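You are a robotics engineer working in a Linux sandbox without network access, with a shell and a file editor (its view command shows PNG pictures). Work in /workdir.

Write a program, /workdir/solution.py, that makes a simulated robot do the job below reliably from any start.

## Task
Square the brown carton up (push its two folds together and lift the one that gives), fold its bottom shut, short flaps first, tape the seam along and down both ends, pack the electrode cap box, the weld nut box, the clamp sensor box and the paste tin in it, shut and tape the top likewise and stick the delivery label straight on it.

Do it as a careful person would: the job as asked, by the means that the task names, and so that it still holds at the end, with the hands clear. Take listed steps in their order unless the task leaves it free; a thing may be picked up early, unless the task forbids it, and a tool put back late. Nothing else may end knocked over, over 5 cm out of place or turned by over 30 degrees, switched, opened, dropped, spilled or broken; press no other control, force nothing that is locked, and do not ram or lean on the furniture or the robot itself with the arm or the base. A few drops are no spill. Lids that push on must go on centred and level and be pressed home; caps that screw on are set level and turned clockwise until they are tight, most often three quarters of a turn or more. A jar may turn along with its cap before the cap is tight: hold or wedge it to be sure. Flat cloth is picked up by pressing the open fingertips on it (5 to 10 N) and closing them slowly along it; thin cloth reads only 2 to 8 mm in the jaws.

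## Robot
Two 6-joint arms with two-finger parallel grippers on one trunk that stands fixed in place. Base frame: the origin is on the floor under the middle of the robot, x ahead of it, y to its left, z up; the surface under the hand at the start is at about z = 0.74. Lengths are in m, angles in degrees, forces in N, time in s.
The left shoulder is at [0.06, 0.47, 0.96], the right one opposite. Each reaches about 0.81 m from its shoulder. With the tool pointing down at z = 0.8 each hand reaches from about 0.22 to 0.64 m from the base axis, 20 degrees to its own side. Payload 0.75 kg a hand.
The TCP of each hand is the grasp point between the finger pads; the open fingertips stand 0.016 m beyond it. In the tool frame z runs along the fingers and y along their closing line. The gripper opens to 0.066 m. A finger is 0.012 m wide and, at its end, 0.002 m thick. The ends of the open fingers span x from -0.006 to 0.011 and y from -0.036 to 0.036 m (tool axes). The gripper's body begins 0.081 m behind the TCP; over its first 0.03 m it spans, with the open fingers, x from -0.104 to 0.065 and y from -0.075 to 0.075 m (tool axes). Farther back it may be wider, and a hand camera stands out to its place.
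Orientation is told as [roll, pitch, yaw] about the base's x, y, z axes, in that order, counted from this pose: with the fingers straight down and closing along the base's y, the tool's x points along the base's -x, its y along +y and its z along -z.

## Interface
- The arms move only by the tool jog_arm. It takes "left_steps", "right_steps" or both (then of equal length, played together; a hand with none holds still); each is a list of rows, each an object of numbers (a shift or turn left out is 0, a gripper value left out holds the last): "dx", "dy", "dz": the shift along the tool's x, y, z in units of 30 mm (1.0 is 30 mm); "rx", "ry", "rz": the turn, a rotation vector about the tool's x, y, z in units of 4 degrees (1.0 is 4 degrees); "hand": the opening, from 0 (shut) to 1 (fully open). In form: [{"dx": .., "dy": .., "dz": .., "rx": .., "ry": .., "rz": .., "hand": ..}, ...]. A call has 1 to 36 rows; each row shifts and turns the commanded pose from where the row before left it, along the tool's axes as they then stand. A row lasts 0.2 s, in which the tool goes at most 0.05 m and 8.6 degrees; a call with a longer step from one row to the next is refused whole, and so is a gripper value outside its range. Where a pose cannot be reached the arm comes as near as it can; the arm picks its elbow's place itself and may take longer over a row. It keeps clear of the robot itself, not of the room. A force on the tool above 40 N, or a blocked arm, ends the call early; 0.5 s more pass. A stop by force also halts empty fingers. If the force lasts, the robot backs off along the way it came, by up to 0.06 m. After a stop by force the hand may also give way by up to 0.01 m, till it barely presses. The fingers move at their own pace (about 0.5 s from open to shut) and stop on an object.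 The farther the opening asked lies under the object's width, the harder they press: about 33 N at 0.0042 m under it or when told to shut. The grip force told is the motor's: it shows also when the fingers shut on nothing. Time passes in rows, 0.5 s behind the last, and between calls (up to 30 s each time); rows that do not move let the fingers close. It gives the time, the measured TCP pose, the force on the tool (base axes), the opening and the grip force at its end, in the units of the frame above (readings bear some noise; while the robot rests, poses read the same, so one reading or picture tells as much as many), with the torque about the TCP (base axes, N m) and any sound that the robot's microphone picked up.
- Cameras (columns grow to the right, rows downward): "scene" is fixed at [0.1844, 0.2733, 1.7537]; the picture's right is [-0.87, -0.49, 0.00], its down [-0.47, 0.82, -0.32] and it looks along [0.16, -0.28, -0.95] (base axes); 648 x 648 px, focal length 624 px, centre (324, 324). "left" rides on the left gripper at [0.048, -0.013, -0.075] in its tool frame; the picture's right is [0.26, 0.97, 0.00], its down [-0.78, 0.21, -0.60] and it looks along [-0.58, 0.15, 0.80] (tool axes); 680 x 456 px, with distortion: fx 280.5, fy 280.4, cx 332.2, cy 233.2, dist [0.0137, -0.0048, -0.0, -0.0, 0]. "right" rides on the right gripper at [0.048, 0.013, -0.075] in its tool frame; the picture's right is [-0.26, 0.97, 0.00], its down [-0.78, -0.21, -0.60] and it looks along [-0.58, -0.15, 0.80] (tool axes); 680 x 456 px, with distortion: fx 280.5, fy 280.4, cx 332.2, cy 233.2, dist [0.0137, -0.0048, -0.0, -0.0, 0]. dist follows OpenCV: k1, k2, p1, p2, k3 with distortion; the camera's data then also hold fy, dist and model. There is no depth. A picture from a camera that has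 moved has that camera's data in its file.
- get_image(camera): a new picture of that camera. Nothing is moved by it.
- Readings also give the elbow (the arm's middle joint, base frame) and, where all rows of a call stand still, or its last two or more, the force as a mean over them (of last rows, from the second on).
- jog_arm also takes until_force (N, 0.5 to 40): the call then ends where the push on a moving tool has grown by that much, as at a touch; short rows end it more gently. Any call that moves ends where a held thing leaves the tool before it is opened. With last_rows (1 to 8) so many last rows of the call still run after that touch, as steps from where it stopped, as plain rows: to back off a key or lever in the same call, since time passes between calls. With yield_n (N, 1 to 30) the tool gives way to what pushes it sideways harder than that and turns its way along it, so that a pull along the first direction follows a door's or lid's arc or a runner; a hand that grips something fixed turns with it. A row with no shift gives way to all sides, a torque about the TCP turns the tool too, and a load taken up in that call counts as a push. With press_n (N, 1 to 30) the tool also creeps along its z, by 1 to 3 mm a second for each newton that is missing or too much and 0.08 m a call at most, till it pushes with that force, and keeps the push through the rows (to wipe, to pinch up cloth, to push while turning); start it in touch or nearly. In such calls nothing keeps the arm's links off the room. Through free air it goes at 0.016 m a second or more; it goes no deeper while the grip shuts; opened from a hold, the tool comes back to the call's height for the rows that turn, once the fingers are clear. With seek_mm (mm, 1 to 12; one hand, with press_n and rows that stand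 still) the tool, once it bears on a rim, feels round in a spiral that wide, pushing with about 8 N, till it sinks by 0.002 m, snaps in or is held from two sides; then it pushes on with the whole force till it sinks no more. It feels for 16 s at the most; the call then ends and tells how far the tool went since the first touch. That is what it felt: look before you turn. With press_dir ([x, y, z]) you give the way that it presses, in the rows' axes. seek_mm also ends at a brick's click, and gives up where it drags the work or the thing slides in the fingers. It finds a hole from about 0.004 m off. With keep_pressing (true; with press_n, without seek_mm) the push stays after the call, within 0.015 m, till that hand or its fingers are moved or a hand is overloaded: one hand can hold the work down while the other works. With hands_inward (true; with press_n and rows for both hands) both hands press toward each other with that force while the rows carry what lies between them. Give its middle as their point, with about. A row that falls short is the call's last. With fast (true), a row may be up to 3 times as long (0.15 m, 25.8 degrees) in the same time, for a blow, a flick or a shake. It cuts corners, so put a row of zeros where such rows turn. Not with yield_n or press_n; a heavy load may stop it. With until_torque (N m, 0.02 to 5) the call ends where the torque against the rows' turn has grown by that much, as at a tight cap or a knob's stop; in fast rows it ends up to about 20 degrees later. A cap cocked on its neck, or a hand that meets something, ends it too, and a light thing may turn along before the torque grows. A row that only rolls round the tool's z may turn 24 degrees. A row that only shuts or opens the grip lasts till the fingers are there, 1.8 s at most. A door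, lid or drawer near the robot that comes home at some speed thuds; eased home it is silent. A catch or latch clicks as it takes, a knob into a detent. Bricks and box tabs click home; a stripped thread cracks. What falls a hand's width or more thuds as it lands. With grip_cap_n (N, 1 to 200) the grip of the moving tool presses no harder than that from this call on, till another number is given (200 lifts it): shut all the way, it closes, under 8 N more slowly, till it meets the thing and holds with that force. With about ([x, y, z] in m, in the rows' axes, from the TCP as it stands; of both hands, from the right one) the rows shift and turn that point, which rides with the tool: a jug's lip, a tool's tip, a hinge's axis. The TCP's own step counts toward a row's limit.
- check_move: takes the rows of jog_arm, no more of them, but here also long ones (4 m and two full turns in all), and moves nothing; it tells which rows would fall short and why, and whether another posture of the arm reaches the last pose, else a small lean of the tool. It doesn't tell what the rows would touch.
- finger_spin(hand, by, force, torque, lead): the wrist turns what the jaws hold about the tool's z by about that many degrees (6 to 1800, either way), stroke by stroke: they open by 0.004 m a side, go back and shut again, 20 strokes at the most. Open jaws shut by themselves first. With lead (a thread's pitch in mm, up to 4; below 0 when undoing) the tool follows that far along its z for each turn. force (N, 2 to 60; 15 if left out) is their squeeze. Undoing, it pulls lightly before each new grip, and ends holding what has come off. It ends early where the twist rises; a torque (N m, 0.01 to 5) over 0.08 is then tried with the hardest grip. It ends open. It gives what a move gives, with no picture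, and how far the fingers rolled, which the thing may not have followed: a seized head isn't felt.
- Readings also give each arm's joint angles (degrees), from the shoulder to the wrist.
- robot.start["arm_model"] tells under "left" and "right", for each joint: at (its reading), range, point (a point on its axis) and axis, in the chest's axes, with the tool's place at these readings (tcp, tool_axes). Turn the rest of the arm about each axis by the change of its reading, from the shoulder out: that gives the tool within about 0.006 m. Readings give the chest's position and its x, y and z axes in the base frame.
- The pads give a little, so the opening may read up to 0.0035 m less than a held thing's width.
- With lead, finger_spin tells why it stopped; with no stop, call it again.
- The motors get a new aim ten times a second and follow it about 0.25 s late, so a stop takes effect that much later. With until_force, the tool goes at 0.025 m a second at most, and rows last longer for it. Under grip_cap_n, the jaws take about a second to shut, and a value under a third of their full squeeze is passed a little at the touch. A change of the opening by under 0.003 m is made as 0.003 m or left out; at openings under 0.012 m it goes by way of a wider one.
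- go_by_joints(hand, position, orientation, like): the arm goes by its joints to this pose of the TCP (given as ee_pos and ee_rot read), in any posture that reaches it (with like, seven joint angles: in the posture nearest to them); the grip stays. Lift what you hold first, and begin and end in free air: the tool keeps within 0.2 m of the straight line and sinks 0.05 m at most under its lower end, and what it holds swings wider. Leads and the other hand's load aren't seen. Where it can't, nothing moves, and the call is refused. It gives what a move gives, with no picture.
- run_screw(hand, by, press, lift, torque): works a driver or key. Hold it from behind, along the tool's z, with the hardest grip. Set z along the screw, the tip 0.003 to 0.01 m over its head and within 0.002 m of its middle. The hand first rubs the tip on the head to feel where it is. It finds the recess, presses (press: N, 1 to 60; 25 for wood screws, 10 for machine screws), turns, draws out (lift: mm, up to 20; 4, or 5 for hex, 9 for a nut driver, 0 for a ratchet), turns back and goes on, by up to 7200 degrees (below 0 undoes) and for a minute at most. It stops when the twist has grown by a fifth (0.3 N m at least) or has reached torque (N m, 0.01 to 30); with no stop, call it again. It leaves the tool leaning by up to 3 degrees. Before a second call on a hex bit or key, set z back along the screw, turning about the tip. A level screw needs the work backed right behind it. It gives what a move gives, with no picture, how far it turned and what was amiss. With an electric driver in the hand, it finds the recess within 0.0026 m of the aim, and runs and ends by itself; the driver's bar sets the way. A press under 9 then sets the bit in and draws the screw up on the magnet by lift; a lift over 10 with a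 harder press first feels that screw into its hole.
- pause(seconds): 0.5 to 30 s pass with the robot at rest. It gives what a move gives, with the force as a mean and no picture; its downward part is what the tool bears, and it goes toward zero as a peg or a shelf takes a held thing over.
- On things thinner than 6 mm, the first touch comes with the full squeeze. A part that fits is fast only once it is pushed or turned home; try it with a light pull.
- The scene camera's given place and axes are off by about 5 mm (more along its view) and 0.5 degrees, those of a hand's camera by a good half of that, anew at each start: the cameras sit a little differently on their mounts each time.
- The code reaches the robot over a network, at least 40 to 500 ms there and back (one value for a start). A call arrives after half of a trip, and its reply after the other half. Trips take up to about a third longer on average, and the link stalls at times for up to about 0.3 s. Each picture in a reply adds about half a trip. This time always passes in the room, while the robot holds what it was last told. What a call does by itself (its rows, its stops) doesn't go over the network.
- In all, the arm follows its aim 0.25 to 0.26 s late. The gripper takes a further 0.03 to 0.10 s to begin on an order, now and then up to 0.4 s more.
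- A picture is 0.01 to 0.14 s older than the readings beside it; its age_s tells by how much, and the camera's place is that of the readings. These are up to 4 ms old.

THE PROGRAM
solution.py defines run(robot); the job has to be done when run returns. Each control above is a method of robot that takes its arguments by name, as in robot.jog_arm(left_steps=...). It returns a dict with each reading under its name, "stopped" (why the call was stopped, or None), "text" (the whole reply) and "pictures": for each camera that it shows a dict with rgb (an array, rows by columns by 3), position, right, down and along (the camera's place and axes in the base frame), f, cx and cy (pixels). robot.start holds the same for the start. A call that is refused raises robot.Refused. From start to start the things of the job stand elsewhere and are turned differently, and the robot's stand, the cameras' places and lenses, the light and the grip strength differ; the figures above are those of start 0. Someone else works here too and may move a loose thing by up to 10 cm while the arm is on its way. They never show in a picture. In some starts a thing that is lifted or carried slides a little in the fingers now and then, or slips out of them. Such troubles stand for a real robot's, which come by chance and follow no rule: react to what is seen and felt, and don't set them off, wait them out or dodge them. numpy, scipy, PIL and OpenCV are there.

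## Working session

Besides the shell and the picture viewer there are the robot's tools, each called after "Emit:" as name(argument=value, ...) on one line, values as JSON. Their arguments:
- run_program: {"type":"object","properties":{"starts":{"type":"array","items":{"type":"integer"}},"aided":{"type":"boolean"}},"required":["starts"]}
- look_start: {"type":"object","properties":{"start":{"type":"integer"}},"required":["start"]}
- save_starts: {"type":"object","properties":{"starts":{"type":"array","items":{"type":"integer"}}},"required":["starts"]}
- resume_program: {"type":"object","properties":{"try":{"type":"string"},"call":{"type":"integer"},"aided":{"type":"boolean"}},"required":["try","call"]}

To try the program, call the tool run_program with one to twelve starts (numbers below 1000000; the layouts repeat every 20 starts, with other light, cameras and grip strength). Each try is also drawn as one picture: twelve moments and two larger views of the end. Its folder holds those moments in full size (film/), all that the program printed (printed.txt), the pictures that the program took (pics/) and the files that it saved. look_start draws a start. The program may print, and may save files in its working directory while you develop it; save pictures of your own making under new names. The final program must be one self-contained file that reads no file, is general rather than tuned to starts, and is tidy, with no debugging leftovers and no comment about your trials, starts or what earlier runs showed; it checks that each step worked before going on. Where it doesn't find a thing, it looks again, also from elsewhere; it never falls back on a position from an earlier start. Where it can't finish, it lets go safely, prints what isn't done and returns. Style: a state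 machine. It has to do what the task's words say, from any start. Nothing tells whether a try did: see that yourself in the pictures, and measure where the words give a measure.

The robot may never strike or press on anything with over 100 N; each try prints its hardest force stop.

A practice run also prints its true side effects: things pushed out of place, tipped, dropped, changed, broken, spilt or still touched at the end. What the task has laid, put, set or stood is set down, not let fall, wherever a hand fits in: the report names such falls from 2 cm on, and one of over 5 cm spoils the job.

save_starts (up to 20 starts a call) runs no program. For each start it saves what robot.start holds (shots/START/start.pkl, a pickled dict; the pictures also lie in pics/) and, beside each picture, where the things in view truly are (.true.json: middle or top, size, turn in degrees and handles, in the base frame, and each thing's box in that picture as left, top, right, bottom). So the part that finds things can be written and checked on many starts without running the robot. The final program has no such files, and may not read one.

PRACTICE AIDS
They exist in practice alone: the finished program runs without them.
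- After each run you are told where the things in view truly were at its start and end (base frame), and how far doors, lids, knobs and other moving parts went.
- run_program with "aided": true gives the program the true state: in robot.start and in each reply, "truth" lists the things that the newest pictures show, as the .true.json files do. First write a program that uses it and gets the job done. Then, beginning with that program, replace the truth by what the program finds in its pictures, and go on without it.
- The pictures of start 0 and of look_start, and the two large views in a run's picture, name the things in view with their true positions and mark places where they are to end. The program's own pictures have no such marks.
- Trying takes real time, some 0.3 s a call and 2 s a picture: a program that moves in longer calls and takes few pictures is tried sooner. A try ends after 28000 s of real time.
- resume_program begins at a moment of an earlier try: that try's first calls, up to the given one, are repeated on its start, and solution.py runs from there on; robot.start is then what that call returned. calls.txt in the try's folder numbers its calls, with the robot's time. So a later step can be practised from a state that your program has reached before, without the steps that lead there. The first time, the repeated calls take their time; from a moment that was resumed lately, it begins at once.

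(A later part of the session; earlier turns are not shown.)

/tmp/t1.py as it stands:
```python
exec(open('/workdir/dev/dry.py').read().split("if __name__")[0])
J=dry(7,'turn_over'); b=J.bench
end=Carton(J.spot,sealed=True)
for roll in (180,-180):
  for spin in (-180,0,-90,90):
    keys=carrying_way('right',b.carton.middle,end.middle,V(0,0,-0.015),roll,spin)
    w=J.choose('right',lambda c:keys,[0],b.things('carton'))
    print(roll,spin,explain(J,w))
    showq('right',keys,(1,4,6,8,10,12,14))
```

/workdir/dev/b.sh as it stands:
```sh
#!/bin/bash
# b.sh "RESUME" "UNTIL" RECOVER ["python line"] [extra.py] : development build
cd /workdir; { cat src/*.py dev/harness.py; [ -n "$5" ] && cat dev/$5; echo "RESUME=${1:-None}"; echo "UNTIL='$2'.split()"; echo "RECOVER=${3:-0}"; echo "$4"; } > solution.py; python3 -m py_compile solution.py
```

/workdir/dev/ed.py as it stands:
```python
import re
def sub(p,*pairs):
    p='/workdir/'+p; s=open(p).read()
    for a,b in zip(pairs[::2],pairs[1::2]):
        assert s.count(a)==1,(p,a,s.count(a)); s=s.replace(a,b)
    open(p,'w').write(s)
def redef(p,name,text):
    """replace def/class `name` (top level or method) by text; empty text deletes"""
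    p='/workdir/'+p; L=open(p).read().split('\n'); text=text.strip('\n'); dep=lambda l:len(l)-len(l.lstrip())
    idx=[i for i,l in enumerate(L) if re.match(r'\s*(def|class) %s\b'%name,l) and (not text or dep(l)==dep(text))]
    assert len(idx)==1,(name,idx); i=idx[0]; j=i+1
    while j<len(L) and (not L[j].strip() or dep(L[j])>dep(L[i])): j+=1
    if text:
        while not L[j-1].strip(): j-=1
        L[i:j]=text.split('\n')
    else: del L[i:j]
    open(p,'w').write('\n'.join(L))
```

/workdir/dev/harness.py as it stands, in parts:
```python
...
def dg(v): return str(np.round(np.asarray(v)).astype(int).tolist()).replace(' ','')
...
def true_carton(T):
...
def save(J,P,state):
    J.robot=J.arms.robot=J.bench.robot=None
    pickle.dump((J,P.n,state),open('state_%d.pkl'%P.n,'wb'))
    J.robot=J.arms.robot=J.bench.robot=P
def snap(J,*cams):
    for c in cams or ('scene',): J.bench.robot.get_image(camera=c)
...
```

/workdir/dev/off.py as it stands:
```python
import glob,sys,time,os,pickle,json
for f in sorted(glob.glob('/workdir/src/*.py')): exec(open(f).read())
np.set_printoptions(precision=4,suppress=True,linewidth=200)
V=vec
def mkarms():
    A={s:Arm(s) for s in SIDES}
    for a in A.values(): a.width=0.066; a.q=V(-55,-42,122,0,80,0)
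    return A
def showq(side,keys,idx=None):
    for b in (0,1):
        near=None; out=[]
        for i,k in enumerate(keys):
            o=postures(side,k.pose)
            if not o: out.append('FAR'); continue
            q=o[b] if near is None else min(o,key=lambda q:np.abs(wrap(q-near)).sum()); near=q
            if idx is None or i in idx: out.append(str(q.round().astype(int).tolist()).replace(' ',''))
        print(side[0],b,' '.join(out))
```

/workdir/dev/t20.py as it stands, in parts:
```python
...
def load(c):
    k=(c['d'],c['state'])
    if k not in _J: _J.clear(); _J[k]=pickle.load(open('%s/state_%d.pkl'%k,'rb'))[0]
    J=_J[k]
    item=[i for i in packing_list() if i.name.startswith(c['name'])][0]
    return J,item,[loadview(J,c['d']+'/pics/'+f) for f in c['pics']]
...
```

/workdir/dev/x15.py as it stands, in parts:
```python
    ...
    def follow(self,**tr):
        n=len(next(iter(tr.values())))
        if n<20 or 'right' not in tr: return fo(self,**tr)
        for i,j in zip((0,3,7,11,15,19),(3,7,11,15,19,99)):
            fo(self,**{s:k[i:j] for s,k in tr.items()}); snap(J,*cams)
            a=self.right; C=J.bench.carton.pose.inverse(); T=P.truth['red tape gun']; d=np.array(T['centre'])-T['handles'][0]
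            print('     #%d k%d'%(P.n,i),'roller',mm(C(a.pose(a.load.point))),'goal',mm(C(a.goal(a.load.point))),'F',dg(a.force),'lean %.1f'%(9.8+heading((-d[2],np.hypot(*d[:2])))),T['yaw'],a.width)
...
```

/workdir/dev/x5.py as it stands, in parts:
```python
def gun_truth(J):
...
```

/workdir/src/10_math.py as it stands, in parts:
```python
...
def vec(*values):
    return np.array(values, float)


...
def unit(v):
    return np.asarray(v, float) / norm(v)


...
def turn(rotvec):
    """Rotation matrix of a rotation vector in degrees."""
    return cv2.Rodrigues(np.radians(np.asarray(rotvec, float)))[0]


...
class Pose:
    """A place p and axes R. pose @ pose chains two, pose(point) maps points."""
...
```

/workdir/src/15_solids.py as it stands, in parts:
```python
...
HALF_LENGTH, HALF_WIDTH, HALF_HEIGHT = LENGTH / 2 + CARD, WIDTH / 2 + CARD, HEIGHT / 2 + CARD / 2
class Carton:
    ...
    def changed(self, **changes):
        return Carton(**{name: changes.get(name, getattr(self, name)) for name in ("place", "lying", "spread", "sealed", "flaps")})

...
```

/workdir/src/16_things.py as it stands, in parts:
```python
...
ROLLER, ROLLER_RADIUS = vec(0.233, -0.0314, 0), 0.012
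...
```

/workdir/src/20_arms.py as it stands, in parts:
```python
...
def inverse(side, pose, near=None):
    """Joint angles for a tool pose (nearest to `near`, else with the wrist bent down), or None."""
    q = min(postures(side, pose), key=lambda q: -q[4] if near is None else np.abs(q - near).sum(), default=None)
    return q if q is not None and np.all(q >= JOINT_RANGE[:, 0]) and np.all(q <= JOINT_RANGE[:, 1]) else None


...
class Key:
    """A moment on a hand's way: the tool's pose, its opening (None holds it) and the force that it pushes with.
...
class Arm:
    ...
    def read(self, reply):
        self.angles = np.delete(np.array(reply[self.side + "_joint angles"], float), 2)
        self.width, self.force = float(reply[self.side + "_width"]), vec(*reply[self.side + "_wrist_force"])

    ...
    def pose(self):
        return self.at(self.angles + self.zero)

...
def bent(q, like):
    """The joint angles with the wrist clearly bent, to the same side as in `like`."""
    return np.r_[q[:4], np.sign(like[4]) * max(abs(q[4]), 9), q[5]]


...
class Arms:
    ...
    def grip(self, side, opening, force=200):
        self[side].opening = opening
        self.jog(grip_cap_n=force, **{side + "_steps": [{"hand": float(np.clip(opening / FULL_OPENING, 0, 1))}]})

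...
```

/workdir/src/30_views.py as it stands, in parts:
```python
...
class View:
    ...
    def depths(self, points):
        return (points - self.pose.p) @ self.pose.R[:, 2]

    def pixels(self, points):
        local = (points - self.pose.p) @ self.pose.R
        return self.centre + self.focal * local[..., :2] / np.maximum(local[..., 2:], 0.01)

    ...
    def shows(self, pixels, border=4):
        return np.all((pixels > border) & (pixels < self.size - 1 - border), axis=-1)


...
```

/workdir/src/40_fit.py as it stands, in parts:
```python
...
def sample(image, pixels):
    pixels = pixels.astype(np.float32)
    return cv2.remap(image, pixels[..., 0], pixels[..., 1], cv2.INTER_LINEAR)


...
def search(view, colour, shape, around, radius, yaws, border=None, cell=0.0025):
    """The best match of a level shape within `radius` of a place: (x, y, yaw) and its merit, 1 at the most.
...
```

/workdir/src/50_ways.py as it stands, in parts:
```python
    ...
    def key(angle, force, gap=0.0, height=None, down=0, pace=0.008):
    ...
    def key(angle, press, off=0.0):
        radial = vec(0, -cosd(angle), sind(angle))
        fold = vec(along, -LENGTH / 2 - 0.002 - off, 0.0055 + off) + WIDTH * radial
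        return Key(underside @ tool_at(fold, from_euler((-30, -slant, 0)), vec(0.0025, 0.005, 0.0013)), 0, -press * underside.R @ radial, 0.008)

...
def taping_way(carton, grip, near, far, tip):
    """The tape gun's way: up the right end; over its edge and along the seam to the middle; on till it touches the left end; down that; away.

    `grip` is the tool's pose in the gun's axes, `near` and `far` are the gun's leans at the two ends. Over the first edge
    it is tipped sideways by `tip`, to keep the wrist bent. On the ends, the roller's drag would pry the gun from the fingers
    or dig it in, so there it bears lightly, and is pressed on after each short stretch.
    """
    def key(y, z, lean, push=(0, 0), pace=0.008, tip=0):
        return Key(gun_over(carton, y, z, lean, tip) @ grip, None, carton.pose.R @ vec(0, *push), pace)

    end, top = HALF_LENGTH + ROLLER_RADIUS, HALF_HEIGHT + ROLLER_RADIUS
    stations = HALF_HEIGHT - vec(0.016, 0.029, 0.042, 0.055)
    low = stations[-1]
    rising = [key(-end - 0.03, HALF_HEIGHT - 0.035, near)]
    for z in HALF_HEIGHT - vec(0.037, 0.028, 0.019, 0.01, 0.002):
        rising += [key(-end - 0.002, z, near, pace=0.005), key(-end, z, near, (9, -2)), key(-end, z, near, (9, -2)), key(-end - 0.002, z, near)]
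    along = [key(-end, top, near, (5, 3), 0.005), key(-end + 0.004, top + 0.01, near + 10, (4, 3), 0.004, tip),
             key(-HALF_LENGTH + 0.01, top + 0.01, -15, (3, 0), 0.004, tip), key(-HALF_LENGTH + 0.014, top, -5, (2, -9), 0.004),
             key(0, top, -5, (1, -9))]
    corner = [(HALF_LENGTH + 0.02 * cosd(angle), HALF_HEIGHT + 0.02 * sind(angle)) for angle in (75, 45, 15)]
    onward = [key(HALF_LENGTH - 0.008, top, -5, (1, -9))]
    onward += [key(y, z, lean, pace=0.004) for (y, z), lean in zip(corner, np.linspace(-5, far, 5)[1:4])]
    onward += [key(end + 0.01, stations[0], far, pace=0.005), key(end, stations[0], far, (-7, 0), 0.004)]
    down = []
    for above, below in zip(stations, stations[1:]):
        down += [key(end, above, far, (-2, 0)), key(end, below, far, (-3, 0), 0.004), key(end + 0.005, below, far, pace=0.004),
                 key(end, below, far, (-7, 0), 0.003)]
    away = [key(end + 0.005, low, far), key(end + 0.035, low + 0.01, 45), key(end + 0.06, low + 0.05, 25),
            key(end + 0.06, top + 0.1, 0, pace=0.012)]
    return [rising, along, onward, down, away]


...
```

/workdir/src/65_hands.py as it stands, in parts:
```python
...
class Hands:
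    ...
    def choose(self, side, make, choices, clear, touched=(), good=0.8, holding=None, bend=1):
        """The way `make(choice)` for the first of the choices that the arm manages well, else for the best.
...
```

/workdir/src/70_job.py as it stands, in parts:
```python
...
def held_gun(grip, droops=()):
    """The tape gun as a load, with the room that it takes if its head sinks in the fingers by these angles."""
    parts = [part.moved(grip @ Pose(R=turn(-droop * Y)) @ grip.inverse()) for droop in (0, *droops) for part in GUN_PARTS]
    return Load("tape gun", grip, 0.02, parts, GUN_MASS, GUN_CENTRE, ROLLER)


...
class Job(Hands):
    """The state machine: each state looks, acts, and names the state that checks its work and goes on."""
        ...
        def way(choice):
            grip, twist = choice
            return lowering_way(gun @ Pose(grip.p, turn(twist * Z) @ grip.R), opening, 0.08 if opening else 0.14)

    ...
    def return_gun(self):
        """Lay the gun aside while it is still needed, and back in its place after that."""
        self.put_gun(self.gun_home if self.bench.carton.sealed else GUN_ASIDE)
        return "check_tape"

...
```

```bash
cd /workdir; python - <<'E'
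exec(open('/workdir/dev/ed.py').read())
sub('src/50_ways.py','''    """The tape gun's way: up the right end; over its edge and along the seam to the middle; on till it touches the left end; down that; away.

    `grip` is the tool's pose in the gun's axes, `near` and `far` are the gun's leans at the two ends. Over the first edge
    it is tipped sideways by `tip`, to keep the wrist bent. On the ends, the roller's drag would pry the gun from the fingers
    or dig it in, so there it bears lightly, and is pressed on after each short stretch.
    """''','''    """The tape gun's way: up the right end; along the seam to its middle; on till it touches the left end; down that; away.

    `grip` is the tool's pose in the gun's axes, `near` and `far` are the gun's leans at the two ends. Over the first
    edge it is tipped sideways by `tip`, to keep the wrist bent. On the ends, the roller's drag would pry the gun from
    the fingers or dig it in, so there it only brushes along, and is pressed on after each short stretch.
    """''','''    stations = HALF_HEIGHT - vec(0.016, 0.029, 0.042, 0.055)
''','''    stations = HALF_HEIGHT - np.linspace(0.007, 0.047, 6)
''','''    onward += [key(end + 0.01, stations[0], far, pace=0.005), key(end, stations[0], far, (-7, 0), 0.004)]
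''','''    onward += [key(end + 0.01, stations[0], far, pace=0.005)] + [key(end, stations[0], far, (-7, 0), 0.004)] * 2
''','''        down += [key(end, above, far, (-2, 0)), key(end, below, far, (-3, 0), 0.004), key(end + 0.005, below, far, pace=0.004),
                 key(end, below, far, (-7, 0), 0.003)]
''','''        down += [key(end + 0.003, z, far, pace=0.004) for z in (above, below)] + [key(end, below, far, (-7, 0), 0.003)] * 3
''')
E
cat > dev/x18.py <<'E'
exec(open('/workdir/dev/x5.py').read().split('_jog=')[0])
_roll=Job.roll
def roll(self,way):
    try: return _roll(self,way)
    finally: snap(self); print('   #%d END'%self.robot.n,gun_truth(self),'F',dg(self.arms.right.force),true_carton(self.robot.truth)[:16])
Job.roll=roll
E
dev/b.sh "('113_start31',200)" "turn_over recover" 0 "" x18.py
```

```text
(no output)
```

Emit:
resume_program(try="113_start31", call=200, aided=true)

```text
start 31: the program ran to its end; ended at 522 s after 38 calls; force stops 0; side effects: none; picture: runs/115_start31/film.png
truly, at the start (base frame, m): brown carton middle [0.351, -0.153, 0.742], turned -99.0 degrees; electrode cap box middle [0.249, 0.062, 0.754], turned -1.0 degrees; brown carton inside top [0.307, -0.146, 0.828], turned -99.0 degrees; weld nut box middle [0.237, 0.143, 0.759], turned 21.0 degrees; clamp sensor box middle [0.391, 0.113, 0.757], turned 60.0 degrees; paste tin middle [0.281, 0.288, 0.758], turned -52.0 degrees; delivery label middle [0.539, 0.081, 0.815], turned -82.0 degrees; leaflet middle [0.606, -0.225, 0.873], turned -89.0 degrees; brown carton back top flap middle [0.416, -0.336, 0.752], turned to 0.0 degrees (shut 90.0, open 0.0); brown carton front top flap middle [0.444, -0.169, 0.742], turned to 0.0 degrees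 (shut 90.0, open 0.0); label feeder middle [0.565, 0.084, 0.777], turned -82.0 degrees; brown carton left top flap middle [0.446, -0.134, 0.749], turned to 0.0 degrees (shut 90.0, open 0.0); brown carton back wall middle [0.323, -0.321, 0.752], turned to 178.0 degrees (shut 90.0, open 0.0); brown carton left wall middle [0.357, -0.119, 0.749], turned to 2.0 degrees (shut 90.0, open 0.0); brown carton right top flap middle [0.406, -0.37, 0.745], turned to -0.0 degrees (shut 90.0, open 0.0); brown carton right wall middle [0.317, -0.356, 0.745], turned to 2.0 degrees (shut 90.0, open 0.0)
truly, at the end (base frame, m): brown carton middle [0.276, -0.221, 0.876], turned -76.0 degrees; electrode cap box middle [0.249, 0.062, 0.754], turned -1.0 degrees; brown carton inside top [0.36, -0.201, 0.921], turned -76.0 degrees; weld nut box middle [0.237, 0.143, 0.759], turned 21.0 degrees; clamp sensor box middle [0.36, 0.2, 0.757], turned 0.0 degrees; paste tin middle [0.281, 0.288, 0.758], turned -52.0 degrees; delivery label middle [0.539, 0.081, 0.815], turned -82.0 degrees; brown carton left wall middle [0.332, -0.085, 0.876], turned to 87.8 degrees (shut 90.0, open 0.0); brown carton right wall middle [0.389, -0.322, 0.876], turned to 87.8 degrees (shut 90.0, open 0.0); brown carton left bottom flap middle [0.341, -0.128, 0.923], turned to 89.9 degrees (shut 90.0, open 0.0); brown carton right bottom flap middle [0.381, -0.28, 0.923], turned to 89.9 degrees (shut 90.0, open 0.0); brown carton left top flap middle [0.332, -0.085, 0.787], turned to 0.0 degrees (shut 90.0, open 0.0); brown carton right top flap middle [0.389, -0.322, 0.787], turned to -0.0 degrees (shut 90.0, open 0.0); brown carton back bottom flap middle [0.404, -0.197, 0.927], turned to 90.1 degrees (shut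 90.0, open 0.0); brown carton front bottom flap middle [0.317, -0.211, 0.927], turned to 90.2 degrees (shut 90.0, open 0.0); brown carton back wall middle [0.446, -0.186, 0.876], turned to 92.2 degrees (shut 90.0, open 0.0)
truly, parts that move: brown carton back top flap turns from 90 (shut) to 0 (open) degrees: 0 at the start, 0 to 0 on the way, 0 at the end; brown carton front top flap turns from 90 (shut) to 0 (open) degrees: 0 at the start, -1.9 to 0 on the way, -0.7 at the end; brown carton left top flap turns from 90 (shut) to 0 (open) degrees: 0 at the start, 0 to 0 on the way, 0 at the end; brown carton back wall turns from 90 (shut) to 0 (open) degrees: 178 at the start, 92.2 to 178 on the way, 92.2 at the end; brown carton left wall turns from 90 (shut) to 0 (open) degrees: 2 at the start, 2 to 87.8 on the way, 87.8 at the end; brown carton right top flap turns from 90 (shut) to 0 (open) degrees: -0 at the start, -0 to -0 on the way, -0 at the end; brown carton right wall turns from 90 (shut) to 0 (open) degrees: 2 at the start, 2 to 87.8 on the way, 87.8 at the end; brown carton left bottom flap turns from 90 (shut) to 0 (open) degrees: 90 at the start, 89.9 to 90 on the way, 89.9 at the end
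```

```bash
cd /workdir; cut -c1-330 runs/115_start31/log.txt
```

```text
#200 t0 cpu0 pic0 == tape
   #200 enter r 0.9 (-50,60,0)
   #204 t421 carton ok (359,-205,12.8) sp90 [95,90,94,90] | (359,-203,13.0) z876 sp87.8 b[90,90,90,90]
   #204 t421 grip ok [-6,-2,3] [ 0.   3.4 -0. ]
   #204 enter r 0.9 (-50,60,0)
   NOTE #206 t432 heard: rip, rip
   #208 END grip[-1,0,2][0,4,3] w22.3 roller[1,-151,40] est[-2,-138,46] goal[0,-138,51] F [-4,0,-6] (359,-203,12.6) 
   NOTE #209 t443 heard: rip, rip, rip, rip
   #210 END grip[-2,1,2][0,4,-1] w21.7 roller[-2,2,66] est[-4,6,60] goal[0,0,64] F [0,-7,4] (359,-203,12.6) 
   #211 enter l 1.0 (0.066,-30,74)
   NOTE #214 t463 heard: rip, rip, rip
   #215 END grip[-4,2,2][0,3,-4] w22.6 roller[1,137,35] est[3,130,39] goal[0,136,45] F [1,18,-8] (360,-202,12.6) 
   #218 END grip[-4,2,1][0,3,-9] w23.5 roller[5,139,-15] est[5,121,-1] goal[0,130,5] F [2,15,-10] (362,-204,13.8) 
   NOTE #219 t478 heard: snap
   #220 END grip[-4,2,2][0,3,-3] w22.3 roller[-3,196,164] est[-2,192,160] goal[0,190,165] F [1,15,-3] (362,-204,13.8) 
#221 t480 cpu1 pic8 == return_gun
   #221 enter r 1.0 (P[50,0,5][0,0,180],0)
#228 t509 cpu1 pic8 == check_tape
   #233 t516 carton ok (362,-203,13.3) sp88 [95,90,98,91] | (361,-204,13.8) z876 sp87.8 b[90,90,90,90]
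{'seam': [[0.01, 0.53, 0.06], [0.02, 0.52, 0.02], [0.13, 0.55, 0.08], [0.08, 0.58, 0.2], [0.09, 0.58, 0.33], [0.16, 0.59, 0.41], [0.11, 0.61, 0.46], [0.11, 0.61, 0.51]], 'left end': [[0, 0.02, 0], [0, 0.01, 0]], 'right end': [[0.05, 0, 0.31], [0.04, 0, 0.29]]}
hold_shut: there is no tape on the left end
#238 t521 cpu2 pic14 == recover
end #238 t521 cpu2
```

```bash
cd /workdir; python - <<'E'
exec(open('/workdir/dev/t1.py').read().split("if __name__")[0])
import glob
ims=[]
for f in ('113_start28/gun_*.pkl','113_start38/gun_*.pkl'):
    best=None
    for g in glob.glob('/workdir/runs/'+f):
        vs,_,_,T,_,gun=pickle.load(open(g,'rb'))
        for v in vs:
            if v.camera!='right' or gun is None: continue
            p=gun(0.22,-0.02,0.0); px=v.pixels(p)
            if v.shows(px,60) and v.depths(p)>0.05:
                sc=unit(v.pose.p-p)[2]/v.depths(p)**0.3
                if best is None or sc>best[0]: best=(sc,v,gun,g)
    _,v,gun,g=best; rgb=cv2.imdecode(v.rgb,1); print(g,v.pose.p-gun(0.22,-0.02,0))
    xs=np.arange(0.14,0.28,0.00025); ys=np.arange(0.06,-0.08,-0.00025)
    G=np.stack([*np.meshgrid(xs,ys),np.full((len(ys),len(xs)),0.025)],-1)
    im=sample(rgb,v.pixels(gun(G.reshape(-1,3)).reshape(G.shape))).copy()
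    cv2.circle(im,(int((ROLLER[0]-0.14)/0.00025),int((0.06-ROLLER[1])/0.00025)),48,(0,255,0),1)
    ims.append(im)
Image.fromarray(np.hstack(ims)).save('/workdir/v/a.png')
E
```

```text
/workdir/runs/113_start28/gun_452.pkl [-0.2527 -0.2012  0.2208]
/workdir/runs/113_start38/gun_452.pkl [-0.2491 -0.1995  0.2159]
```

View /workdir/v/a.png

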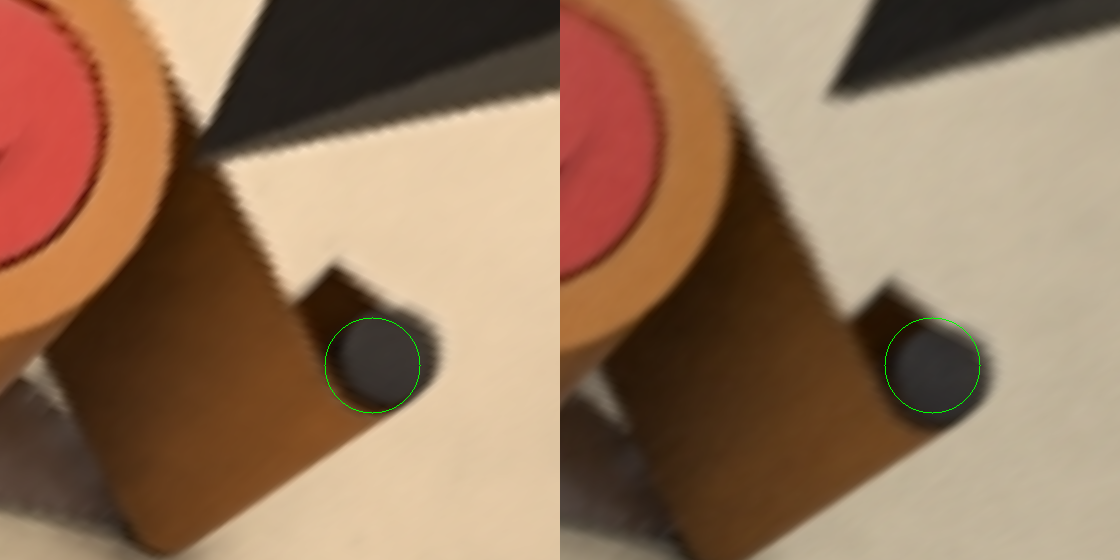

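```bash
cd /workdir; python - <<'E'
exec(open('/workdir/dev/ed.py').read())
sub('src/50_ways.py','''[key(end, stations[0], far, (-7, 0), 0.004)] * 2''','''[key(end, stations[0], far, (-7, -5), 0.004)] * 2''',
'''[key(end, below, far, (-7, 0), 0.003)] * 3''','''[key(end, below, far, (-7, -5), 0.003)] * 3''')
E
cat > dev/x17.py <<'E'
exec(open('/workdir/dev/x5.py').read().split('_jog=')[0])
_roll=Job.roll; NR=[0]
def roll(self,way):
    NR[0]+=1
    if NR[0]%5==3:
        keys=way.stages[0]; self.arms.follow(right=keys[:-2]); way.stages[0]=keys[-2:]; print('   at the left end')
    if NR[0]%5==4:
        keys=way.stages[0]
        for i in range(0,len(keys)-5,5):
            self.arms.follow(right=keys[i:i+5]); snap(self)
            print('   #%d k%d'%(self.robot.n,i),gun_truth(self),'F',dg(self.arms.right.force),true_carton(self.robot.truth)[:16])
        way.stages[0]=keys[-5:]
    try: return _roll(self,way)
    finally: snap(self); print('   #%d END'%self.robot.n,gun_truth(self),'F',dg(self.arms.right.force),true_carton(self.robot.truth)[:16])
Job.roll=roll
E
dev/b.sh "('113_start31',200)" "turn_over recover" 0 "" x17.py
```

```text
(no output)
```

Emit:
resume_program(try="113_start31", call=200, aided=true)

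```text
start 31: the program ran to its end; ended at 528 s after 46 calls; force stops 0; side effects: none; picture: runs/116_start31/film.png
truly, at the start (base frame, m): brown carton middle [0.351, -0.153, 0.742], turned -99.0 degrees; electrode cap box middle [0.249, 0.062, 0.754], turned -1.0 degrees; brown carton inside top [0.307, -0.146, 0.828], turned -99.0 degrees; weld nut box middle [0.237, 0.143, 0.759], turned 21.0 degrees; clamp sensor box middle [0.391, 0.113, 0.757], turned 60.0 degrees; paste tin middle [0.281, 0.288, 0.758], turned -52.0 degrees; delivery label middle [0.539, 0.081, 0.815], turned -82.0 degrees; leaflet middle [0.606, -0.225, 0.873], turned -89.0 degrees; brown carton back top flap middle [0.416, -0.336, 0.752], turned to 0.0 degrees (shut 90.0, open 0.0); brown carton front top flap middle [0.444, -0.169, 0.742], turned to 0.0 degrees (shut 90.0, open 0.0); label feeder middle [0.565, 0.084, 0.777], turned -82.0 degrees; brown carton left top flap middle [0.446, -0.134, 0.749], turned to 0.0 degrees (shut 90.0, open 0.0); brown carton back wall middle [0.323, -0.321, 0.752], turned to 178.0 degrees (shut 90.0, open 0.0); brown carton left wall middle [0.357, -0.119, 0.749], turned to 2.0 degrees (shut 90.0, open 0.0); brown carton right top flap middle [0.406, -0.37, 0.745], turned to -0.0 degrees (shut 90.0, open 0.0); brown carton right wall middle [0.317, -0.356, 0.745], turned to 2.0 degrees (shut 90.0, open 0.0)
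truly, at the end (base frame, m): brown carton middle [0.277, -0.223, 0.876], turned -76.0 degrees; brown carton inside top [0.362, -0.201, 0.921], turned -76.0 degrees; weld nut box middle [0.237, 0.143, 0.759], turned 21.0 degrees; clamp sensor box middle [0.36, 0.2, 0.757], turned 0.0 degrees; paste tin middle [0.281, 0.288, 0.758], turned -52.0 degrees; delivery label middle [0.539, 0.081, 0.815], turned -82.0 degrees; brown carton left wall middle [0.332, -0.086, 0.876], turned to 87.8 degrees (shut 90.0, open 0.0); brown carton right wall middle [0.392, -0.322, 0.876], turned to 87.8 degrees (shut 90.0, open 0.0); brown carton left bottom flap middle [0.341, -0.128, 0.923], turned to 89.8 degrees (shut 90.0, open 0.0); brown carton right bottom flap middle [0.383, -0.28, 0.923], turned to 89.8 degrees (shut 90.0, open 0.0); brown carton left top flap middle [0.332, -0.086, 0.787], turned to 0.0 degrees (shut 90.0, open 0.0); brown carton right top flap middle [0.392, -0.322, 0.787], turned to -0.0 degrees (shut 90.0, open 0.0); brown carton back bottom flap middle [0.405, -0.197, 0.927], turned to 90.1 degrees (shut 90.0, open 0.0); brown carton front bottom flap middle [0.319, -0.212, 0.927], turned to 90.1 degrees (shut 90.0, open 0.0); brown carton back wall middle [0.447, -0.186, 0.876], turned to 92.2 degrees (shut 90.0, open 0.0); label feeder middle [0.565, 0.084, 0.777], turned -82.0 degrees
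truly, parts that move: brown carton back top flap turns from 90 (shut) to 0 (open) degrees: 0 at the start, 0 to 0 on the way, 0 at the end; brown carton front top flap turns from 90 (shut) to 0 (open) degrees: 0 at the start, -1.9 to 0 on the way, -0.9 at the end; brown carton left top flap turns from 90 (shut) to 0 (open) degrees: 0 at the start, 0 to 0 on the way, 0 at the end; brown carton back wall turns from 90 (shut) to 0 (open) degrees: 178 at the start, 92.2 to 178 on the way, 92.2 at the end; brown carton left wall turns from 90 (shut) to 0 (open) degrees: 2 at the start, 2 to 87.8 on the way, 87.8 at the end; brown carton right top flap turns from 90 (shut) to 0 (open) degrees: -0 at the start, -0 to -0 on the way, -0 at the end; brown carton right wall turns from 90 (shut) to 0 (open) degrees: 2 at the start, 2 to 87.8 on the way, 87.8 at the end; brown carton left bottom flap turns from 90 (shut) to 0 (open) degrees: 90 at the start, 89.8 to 90 on the way, 89.8 at the end
```

```bash
cd /workdir; tail -n +9 runs/116_start31/log.txt | sed "s/.*'left end'/left/" | cut -c1-150
```

```text
   #210 END grip[-2,1,2][0,4,-1] w21.7 roller[-1,6,66] est[-3,7,61] goal[0,0,65] F [0,-7,4] (359,-203,12.6) 
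   #211 enter l 1.0 (0.066,-30,74)
   NOTE #214 t462 heard: rip, rip, rip
   at the left end
   #216 END grip[-3,1,2][0,3,-4] w22.6 roller[-1,137,26] est[1,130,31] goal[0,136,46] F [1,22,-8] (360,-202,12.8) 
   #218 k0 grip[-4,3,1][0,4,-7] w23.2 roller[4,139,13] est[1,124,24] goal[0,130,38] F [0,11,-8] (363,-204,14.3) 
   #220 k5 grip[-3,2,2][0,4,-7] w23.2 roller[5,138,7] est[2,123,18] goal[0,130,29] F [2,13,-6] (363,-204,14.3) 
   #222 k10 grip[-4,2,1][0,4,-7] w23.2 roller[6,137,-2] est[2,123,9] goal[0,130,22] F [1,12,-8] (363,-204,14.3) 
   #224 k15 grip[-4,3,1][0,4,-7] w23.2 roller[6,137,-9] est[2,123,1] goal[0,130,14] F [1,17,-8] (363,-204,14.3) 
   #226 END grip[-4,3,1][0,4,-7] w23.2 roller[6,138,-18] est[2,123,-7] goal[0,130,6] F [1,15,-8] (363,-204,14.3) 
   NOTE #227 t484 heard: snap
   #228 END grip[-3,2,2][0,5,-3] w22.3 roller[3,195,164] est[-2,189,159] goal[0,190,165] F [2,10,-4] (363,-204,14.3) 
#229 t486 cpu1 pic12 == return_gun
   #229 enter r 1.0 (P[50,0,5][0,0,180],0)
#236 t515 cpu1 pic12 == check_tape
   #241 t522 carton ok (363,-203,14.0) sp88 [94,90,97,90] | (362,-205,14.2) z876 sp87.8 b[90,90,90,90]
left: [[0, 0.01, 0], [0, 0.01, 0]], 'right end': [[0.02, 0, 0.31], [0.01, 0, 0.28]]}
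hold_shut: there is no tape on the left end
#246 t527 cpu2 pic18 == recover
end #246 t527 cpu2
```

```bash
cd /workdir; python - <<'E'
import glob,re
for f in sorted(glob.glob('runs/1[01]*/log.txt')+glob.glob('runs/09*/log.txt')):
    t=open(f).read()
    first=re.search(r'grip ok \S+ \[\s*\S+\s+(\S+)',t)
    for m in re.finditer(r"== tape\n(.*?)== return_gun(.*?)\n(\{'seam.*?\n)",t,re.S):
        b=m[1]
        if '== ' in b: continue
        ch=re.findall(r'enter r \S+ (\(\S+\))',b); g=re.findall(r'grip ok (\S+ \[.*?\])',b)
        after=b.split('enter l')[-1]
        snd=['%d%s'%(x.count('rip'),'s'*x.count('snap')) for x in re.findall(r'heard: (.*)',after)]
        le=eval(m[3].replace('np.float64','').replace('np.float32',''))['left end']
        print(f[5:-8],first and first[1],ch[-1],re.sub(r'\s+',' ',g[-1]) if g else '',snd,[max(x) for x in le],'BAD' if min(max(x) for x in le)<0.12 else '')
E
```

```text
091_start7 2. (-50,60) [-2,-1,-1] [ 0.6 2. -0.2] ['3', '2', '0s'] [0.46, 0.41] 
095_start0 2.8 (-50,60) [-5,-2,3] [ 0.8 2.8 -0.5] ['4', '2', '0s'] [0.47, 0.47] 
095_start1 5.3 (-50,60) [-8,-2,1] [0.6 5.3 0.1] ['4', '2', '0s'] [0.48, 0.47] 
099_start1 11.9 (-43,60) [-2,0,2] [ 0.2 -0.2 -0.2] ['4', '2s', '0s'] [0.41, 0.42] 
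099_start3 -0.2 (-50,60) [4,-1,3] [-0.2 -0.2 0.3] ['3', '1', '0s'] [0.45, 0.41] 
099_start3 -0.2 (-43,60) [0,-1,3] [-0.2 1.8 0.2] ['4', '1s', '0s'] [0.42, 0.43] 
099_start5 -0.2 (-50,60) [1,-1,0] [ 0.7 -0.2 -0.7] ['4', '1', '0s'] [0.48, 0.42] 
099_start5 -0.2 (-43,60) [-2,-1,0] [ 1.2 -0.1 -0.8] ['3', '3s', '0s'] [0.43, 0.43] 
099_start5 -0.2 (-43,60) [-1,-2,0] [ 0.9 1.2 -0.8] ['4', '3s', '0s'] [0.43, 0.42] 
099_start7 1.5 (-50,60) [-3,-1,-1] [0.3 1.5 0.1] ['4', '1', '0s'] [0.41, 0.38] 
099_start7 1.5 (-43,60) [-2,-1,0] [ 0.2 1.4 -0.1] ['4', '3s', '0s'] [0.38, 0.39] 
102_start0 2.5 (-50,60) [-4,-1,1] [ 0.8 2.5 -0.1] ['3', '1', '0s'] [0.49, 0.48] 
102_start10 7.4 (-43,60) [1,-1,1] [-0.4 3.3 0.1] ['4', '3s', '0s'] [0.41, 0.42] 
102_start11 25.6 (-50,60) [-3,1,-1] [-1.7 25.6 -1.4] ['4', '1', '0s'] [0.43, 0.44] 
102_start12 2.8 (-50,60) [0,-2,-1] [-0.2 2.8 0.4] ['3', '1', '0s'] [0.39, 0.38] 
102_start15 1.2 (-50,60) [1,-1,-6] [ 0.7 1.2 -0.3] ['4', '1', '0s'] [0.41, 0.38] 
102_start15 1.2 (-43,60) [-2,-1,-2] [ 0.2 1.5 -0.2] ['3', '2s', '0s'] [0.42, 0.41] 
102_start2 0.1 (-50,60) [-2,-1,3] [ 0.2 0.1 -0.6] ['4', '1', '0s'] [0.45, 0.43] 
102_start2 0.1 (-43,60) [-1,-2,3] [ 0.2 -0.3 -0.6] ['4', '2s', '0s'] [0.41, 0.4] 
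102_start2 0.1 (-43,60) [-1,-2,3] [-0. -0. -0.6] ['4', '2s', '0s'] [0.42, 0.38] 
102_start2 0.1 (-43,60) [-1,-2,3] [ 0.4 -0.4 -0.7] ['4', '2s', '0s'] [0.43, 0.4] 
102_start2 0.1 (-43,60) [-1,-1,2] [ 0.2 0.5 -0.7] ['4', '2s', '0s'] [0.46, 0.45] 
102_start4 3.2 (-50,60) [-2,-1,0] [0.4 3.2 0.5] ['4', '0s'] [0.4, 0.41] 
102_start4 3.2 (-43,60) [-3,-2,3] [ 0.4 3.7 -0.1] ['4', '3s', '0s'] [0.38, 0.34] 
102_start6 20.8 (-50,60) [-3,-1,2] [-0.2 20.8 -0.5] ['3', '1', '0s'] [0.43, 0.43] 
102_start8 1.3 (-50,60) [4,-2,0] [ 0.6 1.3 -0. ] ['3', '1', '0s'] [0.45, 0.45] 
102_start8 1.3 (-43,60) [2,-1,-2] [0.7 1.2 0.3] ['4', '3s', '0s'] [0.34, 0.33] 
102_start9 0.1 (-50,60) [-2,-2,-1] [ 0.2 0.1 -0.3] ['4', '1', '0s'] [0.48, 0.49] 
105_start13 43.6 (-50,60,0) [-8,-2,0] [ 0.1 5.1 -0.7] ['4', '1', '0s'] [0.44, 0.44] 
105_start13 43.6 (-50,60,0) [-8,-1,2] [-0.4 5.3 -0.5] ['3', '1', '0s'] [0.46, 0.44] 
105_start13 43.6 (-50,60,0) [-6,-2,1] [-0.5 -0.8 -0.9] ['4', '0s'] [0.47, 0.43] 
105_start13 43.6 (-50,60,0) [-8,-2,2] [-0.1 7.4 -1. ] ['2', '0s'] [0.5, 0.46] 
111_start13 42.5 (-43,60,0) [-7,-2,0] [ 1.2 6.2 -1.2] ['4', '1', '0s'] [0.44, 0.43] 
112_start12 2. (-50,60,0) [2,-1,0] [-0.4 2.9 0.8] ['4', '1', '0s'] [0.39, 0.39] 
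112_start12 2. (-50,60,0) [0,-2,0] [-0.3 5.4 0.5] ['4', '2s', '0s'] [0.38, 0.36] 
112_start14 28.9 (-50,60,0) [-4,-1,-2] [ 1.8 2.8 -0.9] ['4', '1', '0s'] [0.41, 0.46] 
112_start14 28.9 (-50,60,0) [-9,-2,1] [ 1.2 4.9 -0.4] ['2', '1', '0s'] [0.41, 0.42] 
112_start19 19. (-50,60,0) [-5,-3,1] [ 1.1 3.1 -1.1] ['4', '2', '0s'] [0.48, 0.48] 
112_start2 0.9 (-50,60,0) [0,-1,1] [ 0. -0.2 0.4] ['4', '1', '0s'] [0.45, 0.4] 
112_start6 28.1 (-50,60,0) [-7,-2,2] [-0. 1.4 -0.3] ['4', '1', '0s'] [0.39, 0.39] 
112_start6 28.1 (-50,60,0) [-8,-2,3] [ 1.1 2.5 -0.1] ['4', '2s', '0s'] [0.38, 0.36] 
113_start20 13.1 (-50,60,0) [-2,-1,-2] [ 0.5 2.5 -0.3] ['4', '1', '0s'] [0.47, 0.47] 
113_start20 13.1 (-50,56,0) [0,-1,0] [ 0.4 0.1 -0.5] ['4', '1s', '0s'] [0.48, 0.47] 
113_start21 5.3 (-50,60,0) [2,-2,2] [-0.2 6.1 0. ] ['4', '2', '0s'] [0.42, 0.42] 
113_start21 5.3 (-50,52,0) [0,-2,2] [0.5 4.5 0.5] ['4', '1s', '0s'] [0.35, 0.36] 
113_start23 24.5 (-50,60,0) [-6,-2,2] [-0.1 4.9 0.5] ['4', '0s'] [0.49, 0.51] 
113_start25 12.6 (-50,60,0) [-1,0,-3] [0.4 4.2 0.6] ['2', '1', '0s'] [0.51, 0.44] 
113_start28 0.6 (-50,60,0) [4,-2,-3] [1. 1.9 0.8] ['3', '1', '0s'] [0.5, 0.46] 
113_start28 0.6 (-50,60,0) [4,-1,0] [0.6 1.1 1.1] ['4', '3s', '0s'] [0.4, 0.38] 
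113_start29 30.7 (-50,60,0) [-2,-1,0] [0.8 3.2 0.3] ['3', '0s'] [0, 0.01] BAD
113_start29 30.7 (-50,60,0) [-4,-1,0] [0.2 5.4 1.1] ['4', '0s'] [0.49, 0.48] 
113_start29 30.7 (-50,60,0) [-3,-1,0] [0. 2.1 0.6] ['3', '0s'] [0.4, 0.44] 
113_start31 46.8 (-50,60,0) [-6,-2,2] [-0.2 2.7 -0.3] ['4', '0s'] [0.41, 0] BAD
113_start31 46.8 (-50,60,0) [-6,-2,1] [-0.9 3.2 -0. ] ['3', '0s'] [0.4, 0.03] BAD
113_start31 46.8 (-50,60,0) [-4,-2,1] [ 0.8 -1.1 -0.2] ['3', '0s'] [0.42, 0.02] BAD
113_start31 46.8 (-50,60,0) [-4,-1,0] [ 0.3 1.9 -0.1] ['3', '0s'] [0.43, 0.02] BAD
113_start31 46.8 (-50,60,0) [-2,-1,-1] [0. 2.5 0.3] ['3', '0s'] [0.38, 0.01] BAD
113_start31 46.8 (-50,60,0) [-4,-1,1] [ 0.4 1.4 -0.2] ['3', '0s'] [0.44, 0.01] BAD
113_start33 3. (-50,60,0) [3,-1,2] [0.3 0.9 0.1] ['3', '0s'] [0.48, 0.48] 
113_start36 41.4 (-50,60,0) [-5,-2,6] [ 0.1 -2.6 -0.1] ['4', '1', '0s'] [0.44, 0.45] 
113_start36 41.4 (-50,56,0) [-20,-2,-17] [ 0.2 -0.7 -0.1] ['1', '2', '0s'] [0.03, 0.04] BAD
113_start36 41.4 (-50,60,0) [-6,-2,3] [ 0.1 3.5 -0.2] ['4', '3s', '0s'] [0.38, 0.37] 
113_start37 5.9 (-50,60,0) [-4,-1,2] [-0.6 6.7 0.8] ['4', '1', '0s'] [0.43, 0.43] 
113_start37 5.9 (-50,60,0) [-4,0,1] [0.6 5.5 0.7] ['4', '3s', '0s'] [0.43, 0.43] 
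113_start38 1.1 (-50,60,0) [-2,-2,0] [ 0.3 0.5 -1.3] ['4', '2', '0s'] [0.43, 0.4] 
113_start38 1.1 (-50,60,0) [-1,-1,-1] [ 1.6 0.4 -0.8] ['4', '3s', '0s'] [0.36, 0.37] 
113_start39 37.8 (-50,60,0) [-5,-1,-1] [ 0.4 4.8 -0.1] ['3', '0s'] [0.03, 0.03] BAD
113_start39 37.8 (-50,60,0) [-5,-1,-1] [-0.1 3.3 0.1] ['3', '0s'] [0.45, 0.45] 
115_start31 3.4 (-50,60,0) [-6,-2,3] [ 0. 3.4 -0. ] ['3', '0s'] [0.02, 0.01] BAD
116_start31 3.4 (-50,60,0) [-6,-2,2] [0.1 3.4 0. ] ['3', '0s'] [0.01, 0.01] BAD
```

```bash
cd /workdir; cat > dev/t25.py <<'E'
exec(open('/workdir/dev/t1.py').read().split("if __name__")[0])
import glob,re
for s in (31,29,39,21,20,28,36,37):
    d='/workdir/runs/113_start%d/'%s
    ns=[int(n) for n in re.findall(r'#(\d+) .* == tape',open(d+'log.txt').read())]
    for n in {ns[0],ns[-1]}:
        J=pickle.load(open(d+'state_%d.pkl'%n,'rb'))[0]; b=J.bench; c=b.carton.changed(flaps=[90]*4); grip=J.arms.right.load.grip
        things=b.things('carton'); out=[]
        for far in (60,66,72,78):
            for yaw in (0,8):
                def mk(_):
                    st=taping_way(c,grip,-50,far,0)
                    def turned(k):
                        r=(k.pose@grip.inverse())(ROLLER); return Key(Pose(r,turn(yaw*Z))@Pose(-r)@k.pose,None,k.push,k.pace)
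                    return [[turned(k) for k in st[3]]]
                w=J.choose('right',mk,[0],things,holding=held_gun(grip))
                out.append('%d/%d:%.1f(%s)'%(far,yaw,w.merit,'%.0f'%min(q[2] for q in w.path) if w.path else ''))
        print(s,c.sealed,c.place.round(3),*out)
E
python dev/t25.py
```

```text
31 False [ 0.359 -0.205 12.695] 60/0:1.0(73) 60/8:1.0(85) 66/0:1.0(70) 66/8:1.0(82) 72/0:1.0(66) 72/8:1.0(79) 78/0:1.0(63) 78/8:1.0(77)
31 False [ 0.37  -0.213 15.118] 60/0:1.0(83) 60/8:1.0(94) 66/0:1.0(81) 66/8:1.0(91) 72/0:1.0(78) 72/8:1.0(89) 78/0:1.0(76) 78/8:1.0(87)
29 True [ 0.384 -0.201 15.457] 60/0:0.9(75) 60/8:0.5(86) 66/0:0.5(70) 66/8:-0.5(82) 72/0:0.2(65) 72/8:-1.1(78) 78/0:-0.7(59) 78/8:-1.5(74)
29 False [ 0.359 -0.2   13.709] 60/0:1.0(74) 60/8:1.0(86) 66/0:1.0(71) 66/8:1.0(83) 72/0:1.0(68) 72/8:1.0(80) 78/0:1.0(65) 78/8:1.0(78)
39 False [ 0.383 -0.191 14.493] 60/0:1.0(71) 60/8:1.0(83) 66/0:1.0(68) 66/8:1.0(80) 72/0:1.0(64) 72/8:1.0(78) 78/0:1.0(62) 78/8:1.0(76)
39 False [ 0.37  -0.189 16.703] 60/0:1.0(73) 60/8:1.0(84) 66/0:1.0(69) 66/8:1.0(82) 72/0:1.0(66) 72/8:1.0(79) 78/0:1.0(63) 78/8:1.0(77)
21 False [ 0.367 -0.198 13.836] 60/0:1.0(71) 60/8:1.0(83) 66/0:1.0(68) 66/8:1.0(80) 72/0:1.0(65) 72/8:1.0(78) 78/0:1.0(62) 78/8:1.0(76)
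21 True [ 0.373 -0.2   17.001] 60/0:0.0(80) 60/8:-0.0(91) 66/0:-0.4(76) 66/8:-1.1(87) 72/0:-0.9(71) 72/8:-1.7(84) 78/0:-1.1(67) 78/8:-2.5(80)
20 False [ 0.36  -0.199 12.745] 60/0:1.0(74) 60/8:1.0(85) 66/0:1.0(70) 66/8:1.0(82) 72/0:1.0(67) 72/8:1.0(80) 78/0:1.0(65) 78/8:1.0(78)
20 True [ 0.382 -0.179 15.512] 60/0:1.0(75) 60/8:0.0(87) 66/0:0.3(71) 66/8:-0.5(83) 72/0:-0.0(66) 72/8:-1.3(79) 78/0:-1.0(62) 78/8:-1.4(76)
28 True [ 0.391 -0.167 14.949] 60/0:1.0(70) 60/8:0.8(82) 66/0:0.7(66) 66/8:0.1(78) 72/0:-0.2(61) 72/8:-0.3(75) 78/0:-1.3(56) 78/8:-1.3(71)
28 False [ 0.364 -0.199 15.561] 60/0:1.0(83) 60/8:1.0(93) 66/0:1.0(80) 66/8:1.0(91) 72/0:1.0(78) 72/8:1.0(89) 78/0:1.0(76) 78/8:1.0(87)
36 False [ 0.361 -0.199 10.214] 60/0:1.0(61) 60/8:1.0(75) 66/0:1.0(57) 66/8:1.0(72) 72/0:0.9(53) 72/8:1.0(69) 78/0:0.6(49) 78/8:1.0(66)
36 True [ 0.382 -0.185 16.625] 60/0:0.8(75) 60/8:0.2(87) 66/0:0.2(70) 66/8:-0.5(83) 72/0:-0.1(65) 72/8:-1.3(79) 78/0:-0.9(61) 78/8:-1.7(75)
37 False [ 0.365 -0.197 16.016] 60/0:1.0(73) 60/8:1.0(85) 66/0:1.0(70) 66/8:1.0(82) 72/0:1.0(67) 72/8:1.0(80) 78/0:1.0(64) 78/8:1.0(78)
37 True [ 0.385 -0.198 15.843] 60/0:0.9(73) 60/8:0.6(85) 66/0:0.4(67) 66/8:-0.6(81) 72/0:0.1(62) 72/8:-1.1(76) 78/0:-0.8(57) 78/8:-1.7(72)
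```

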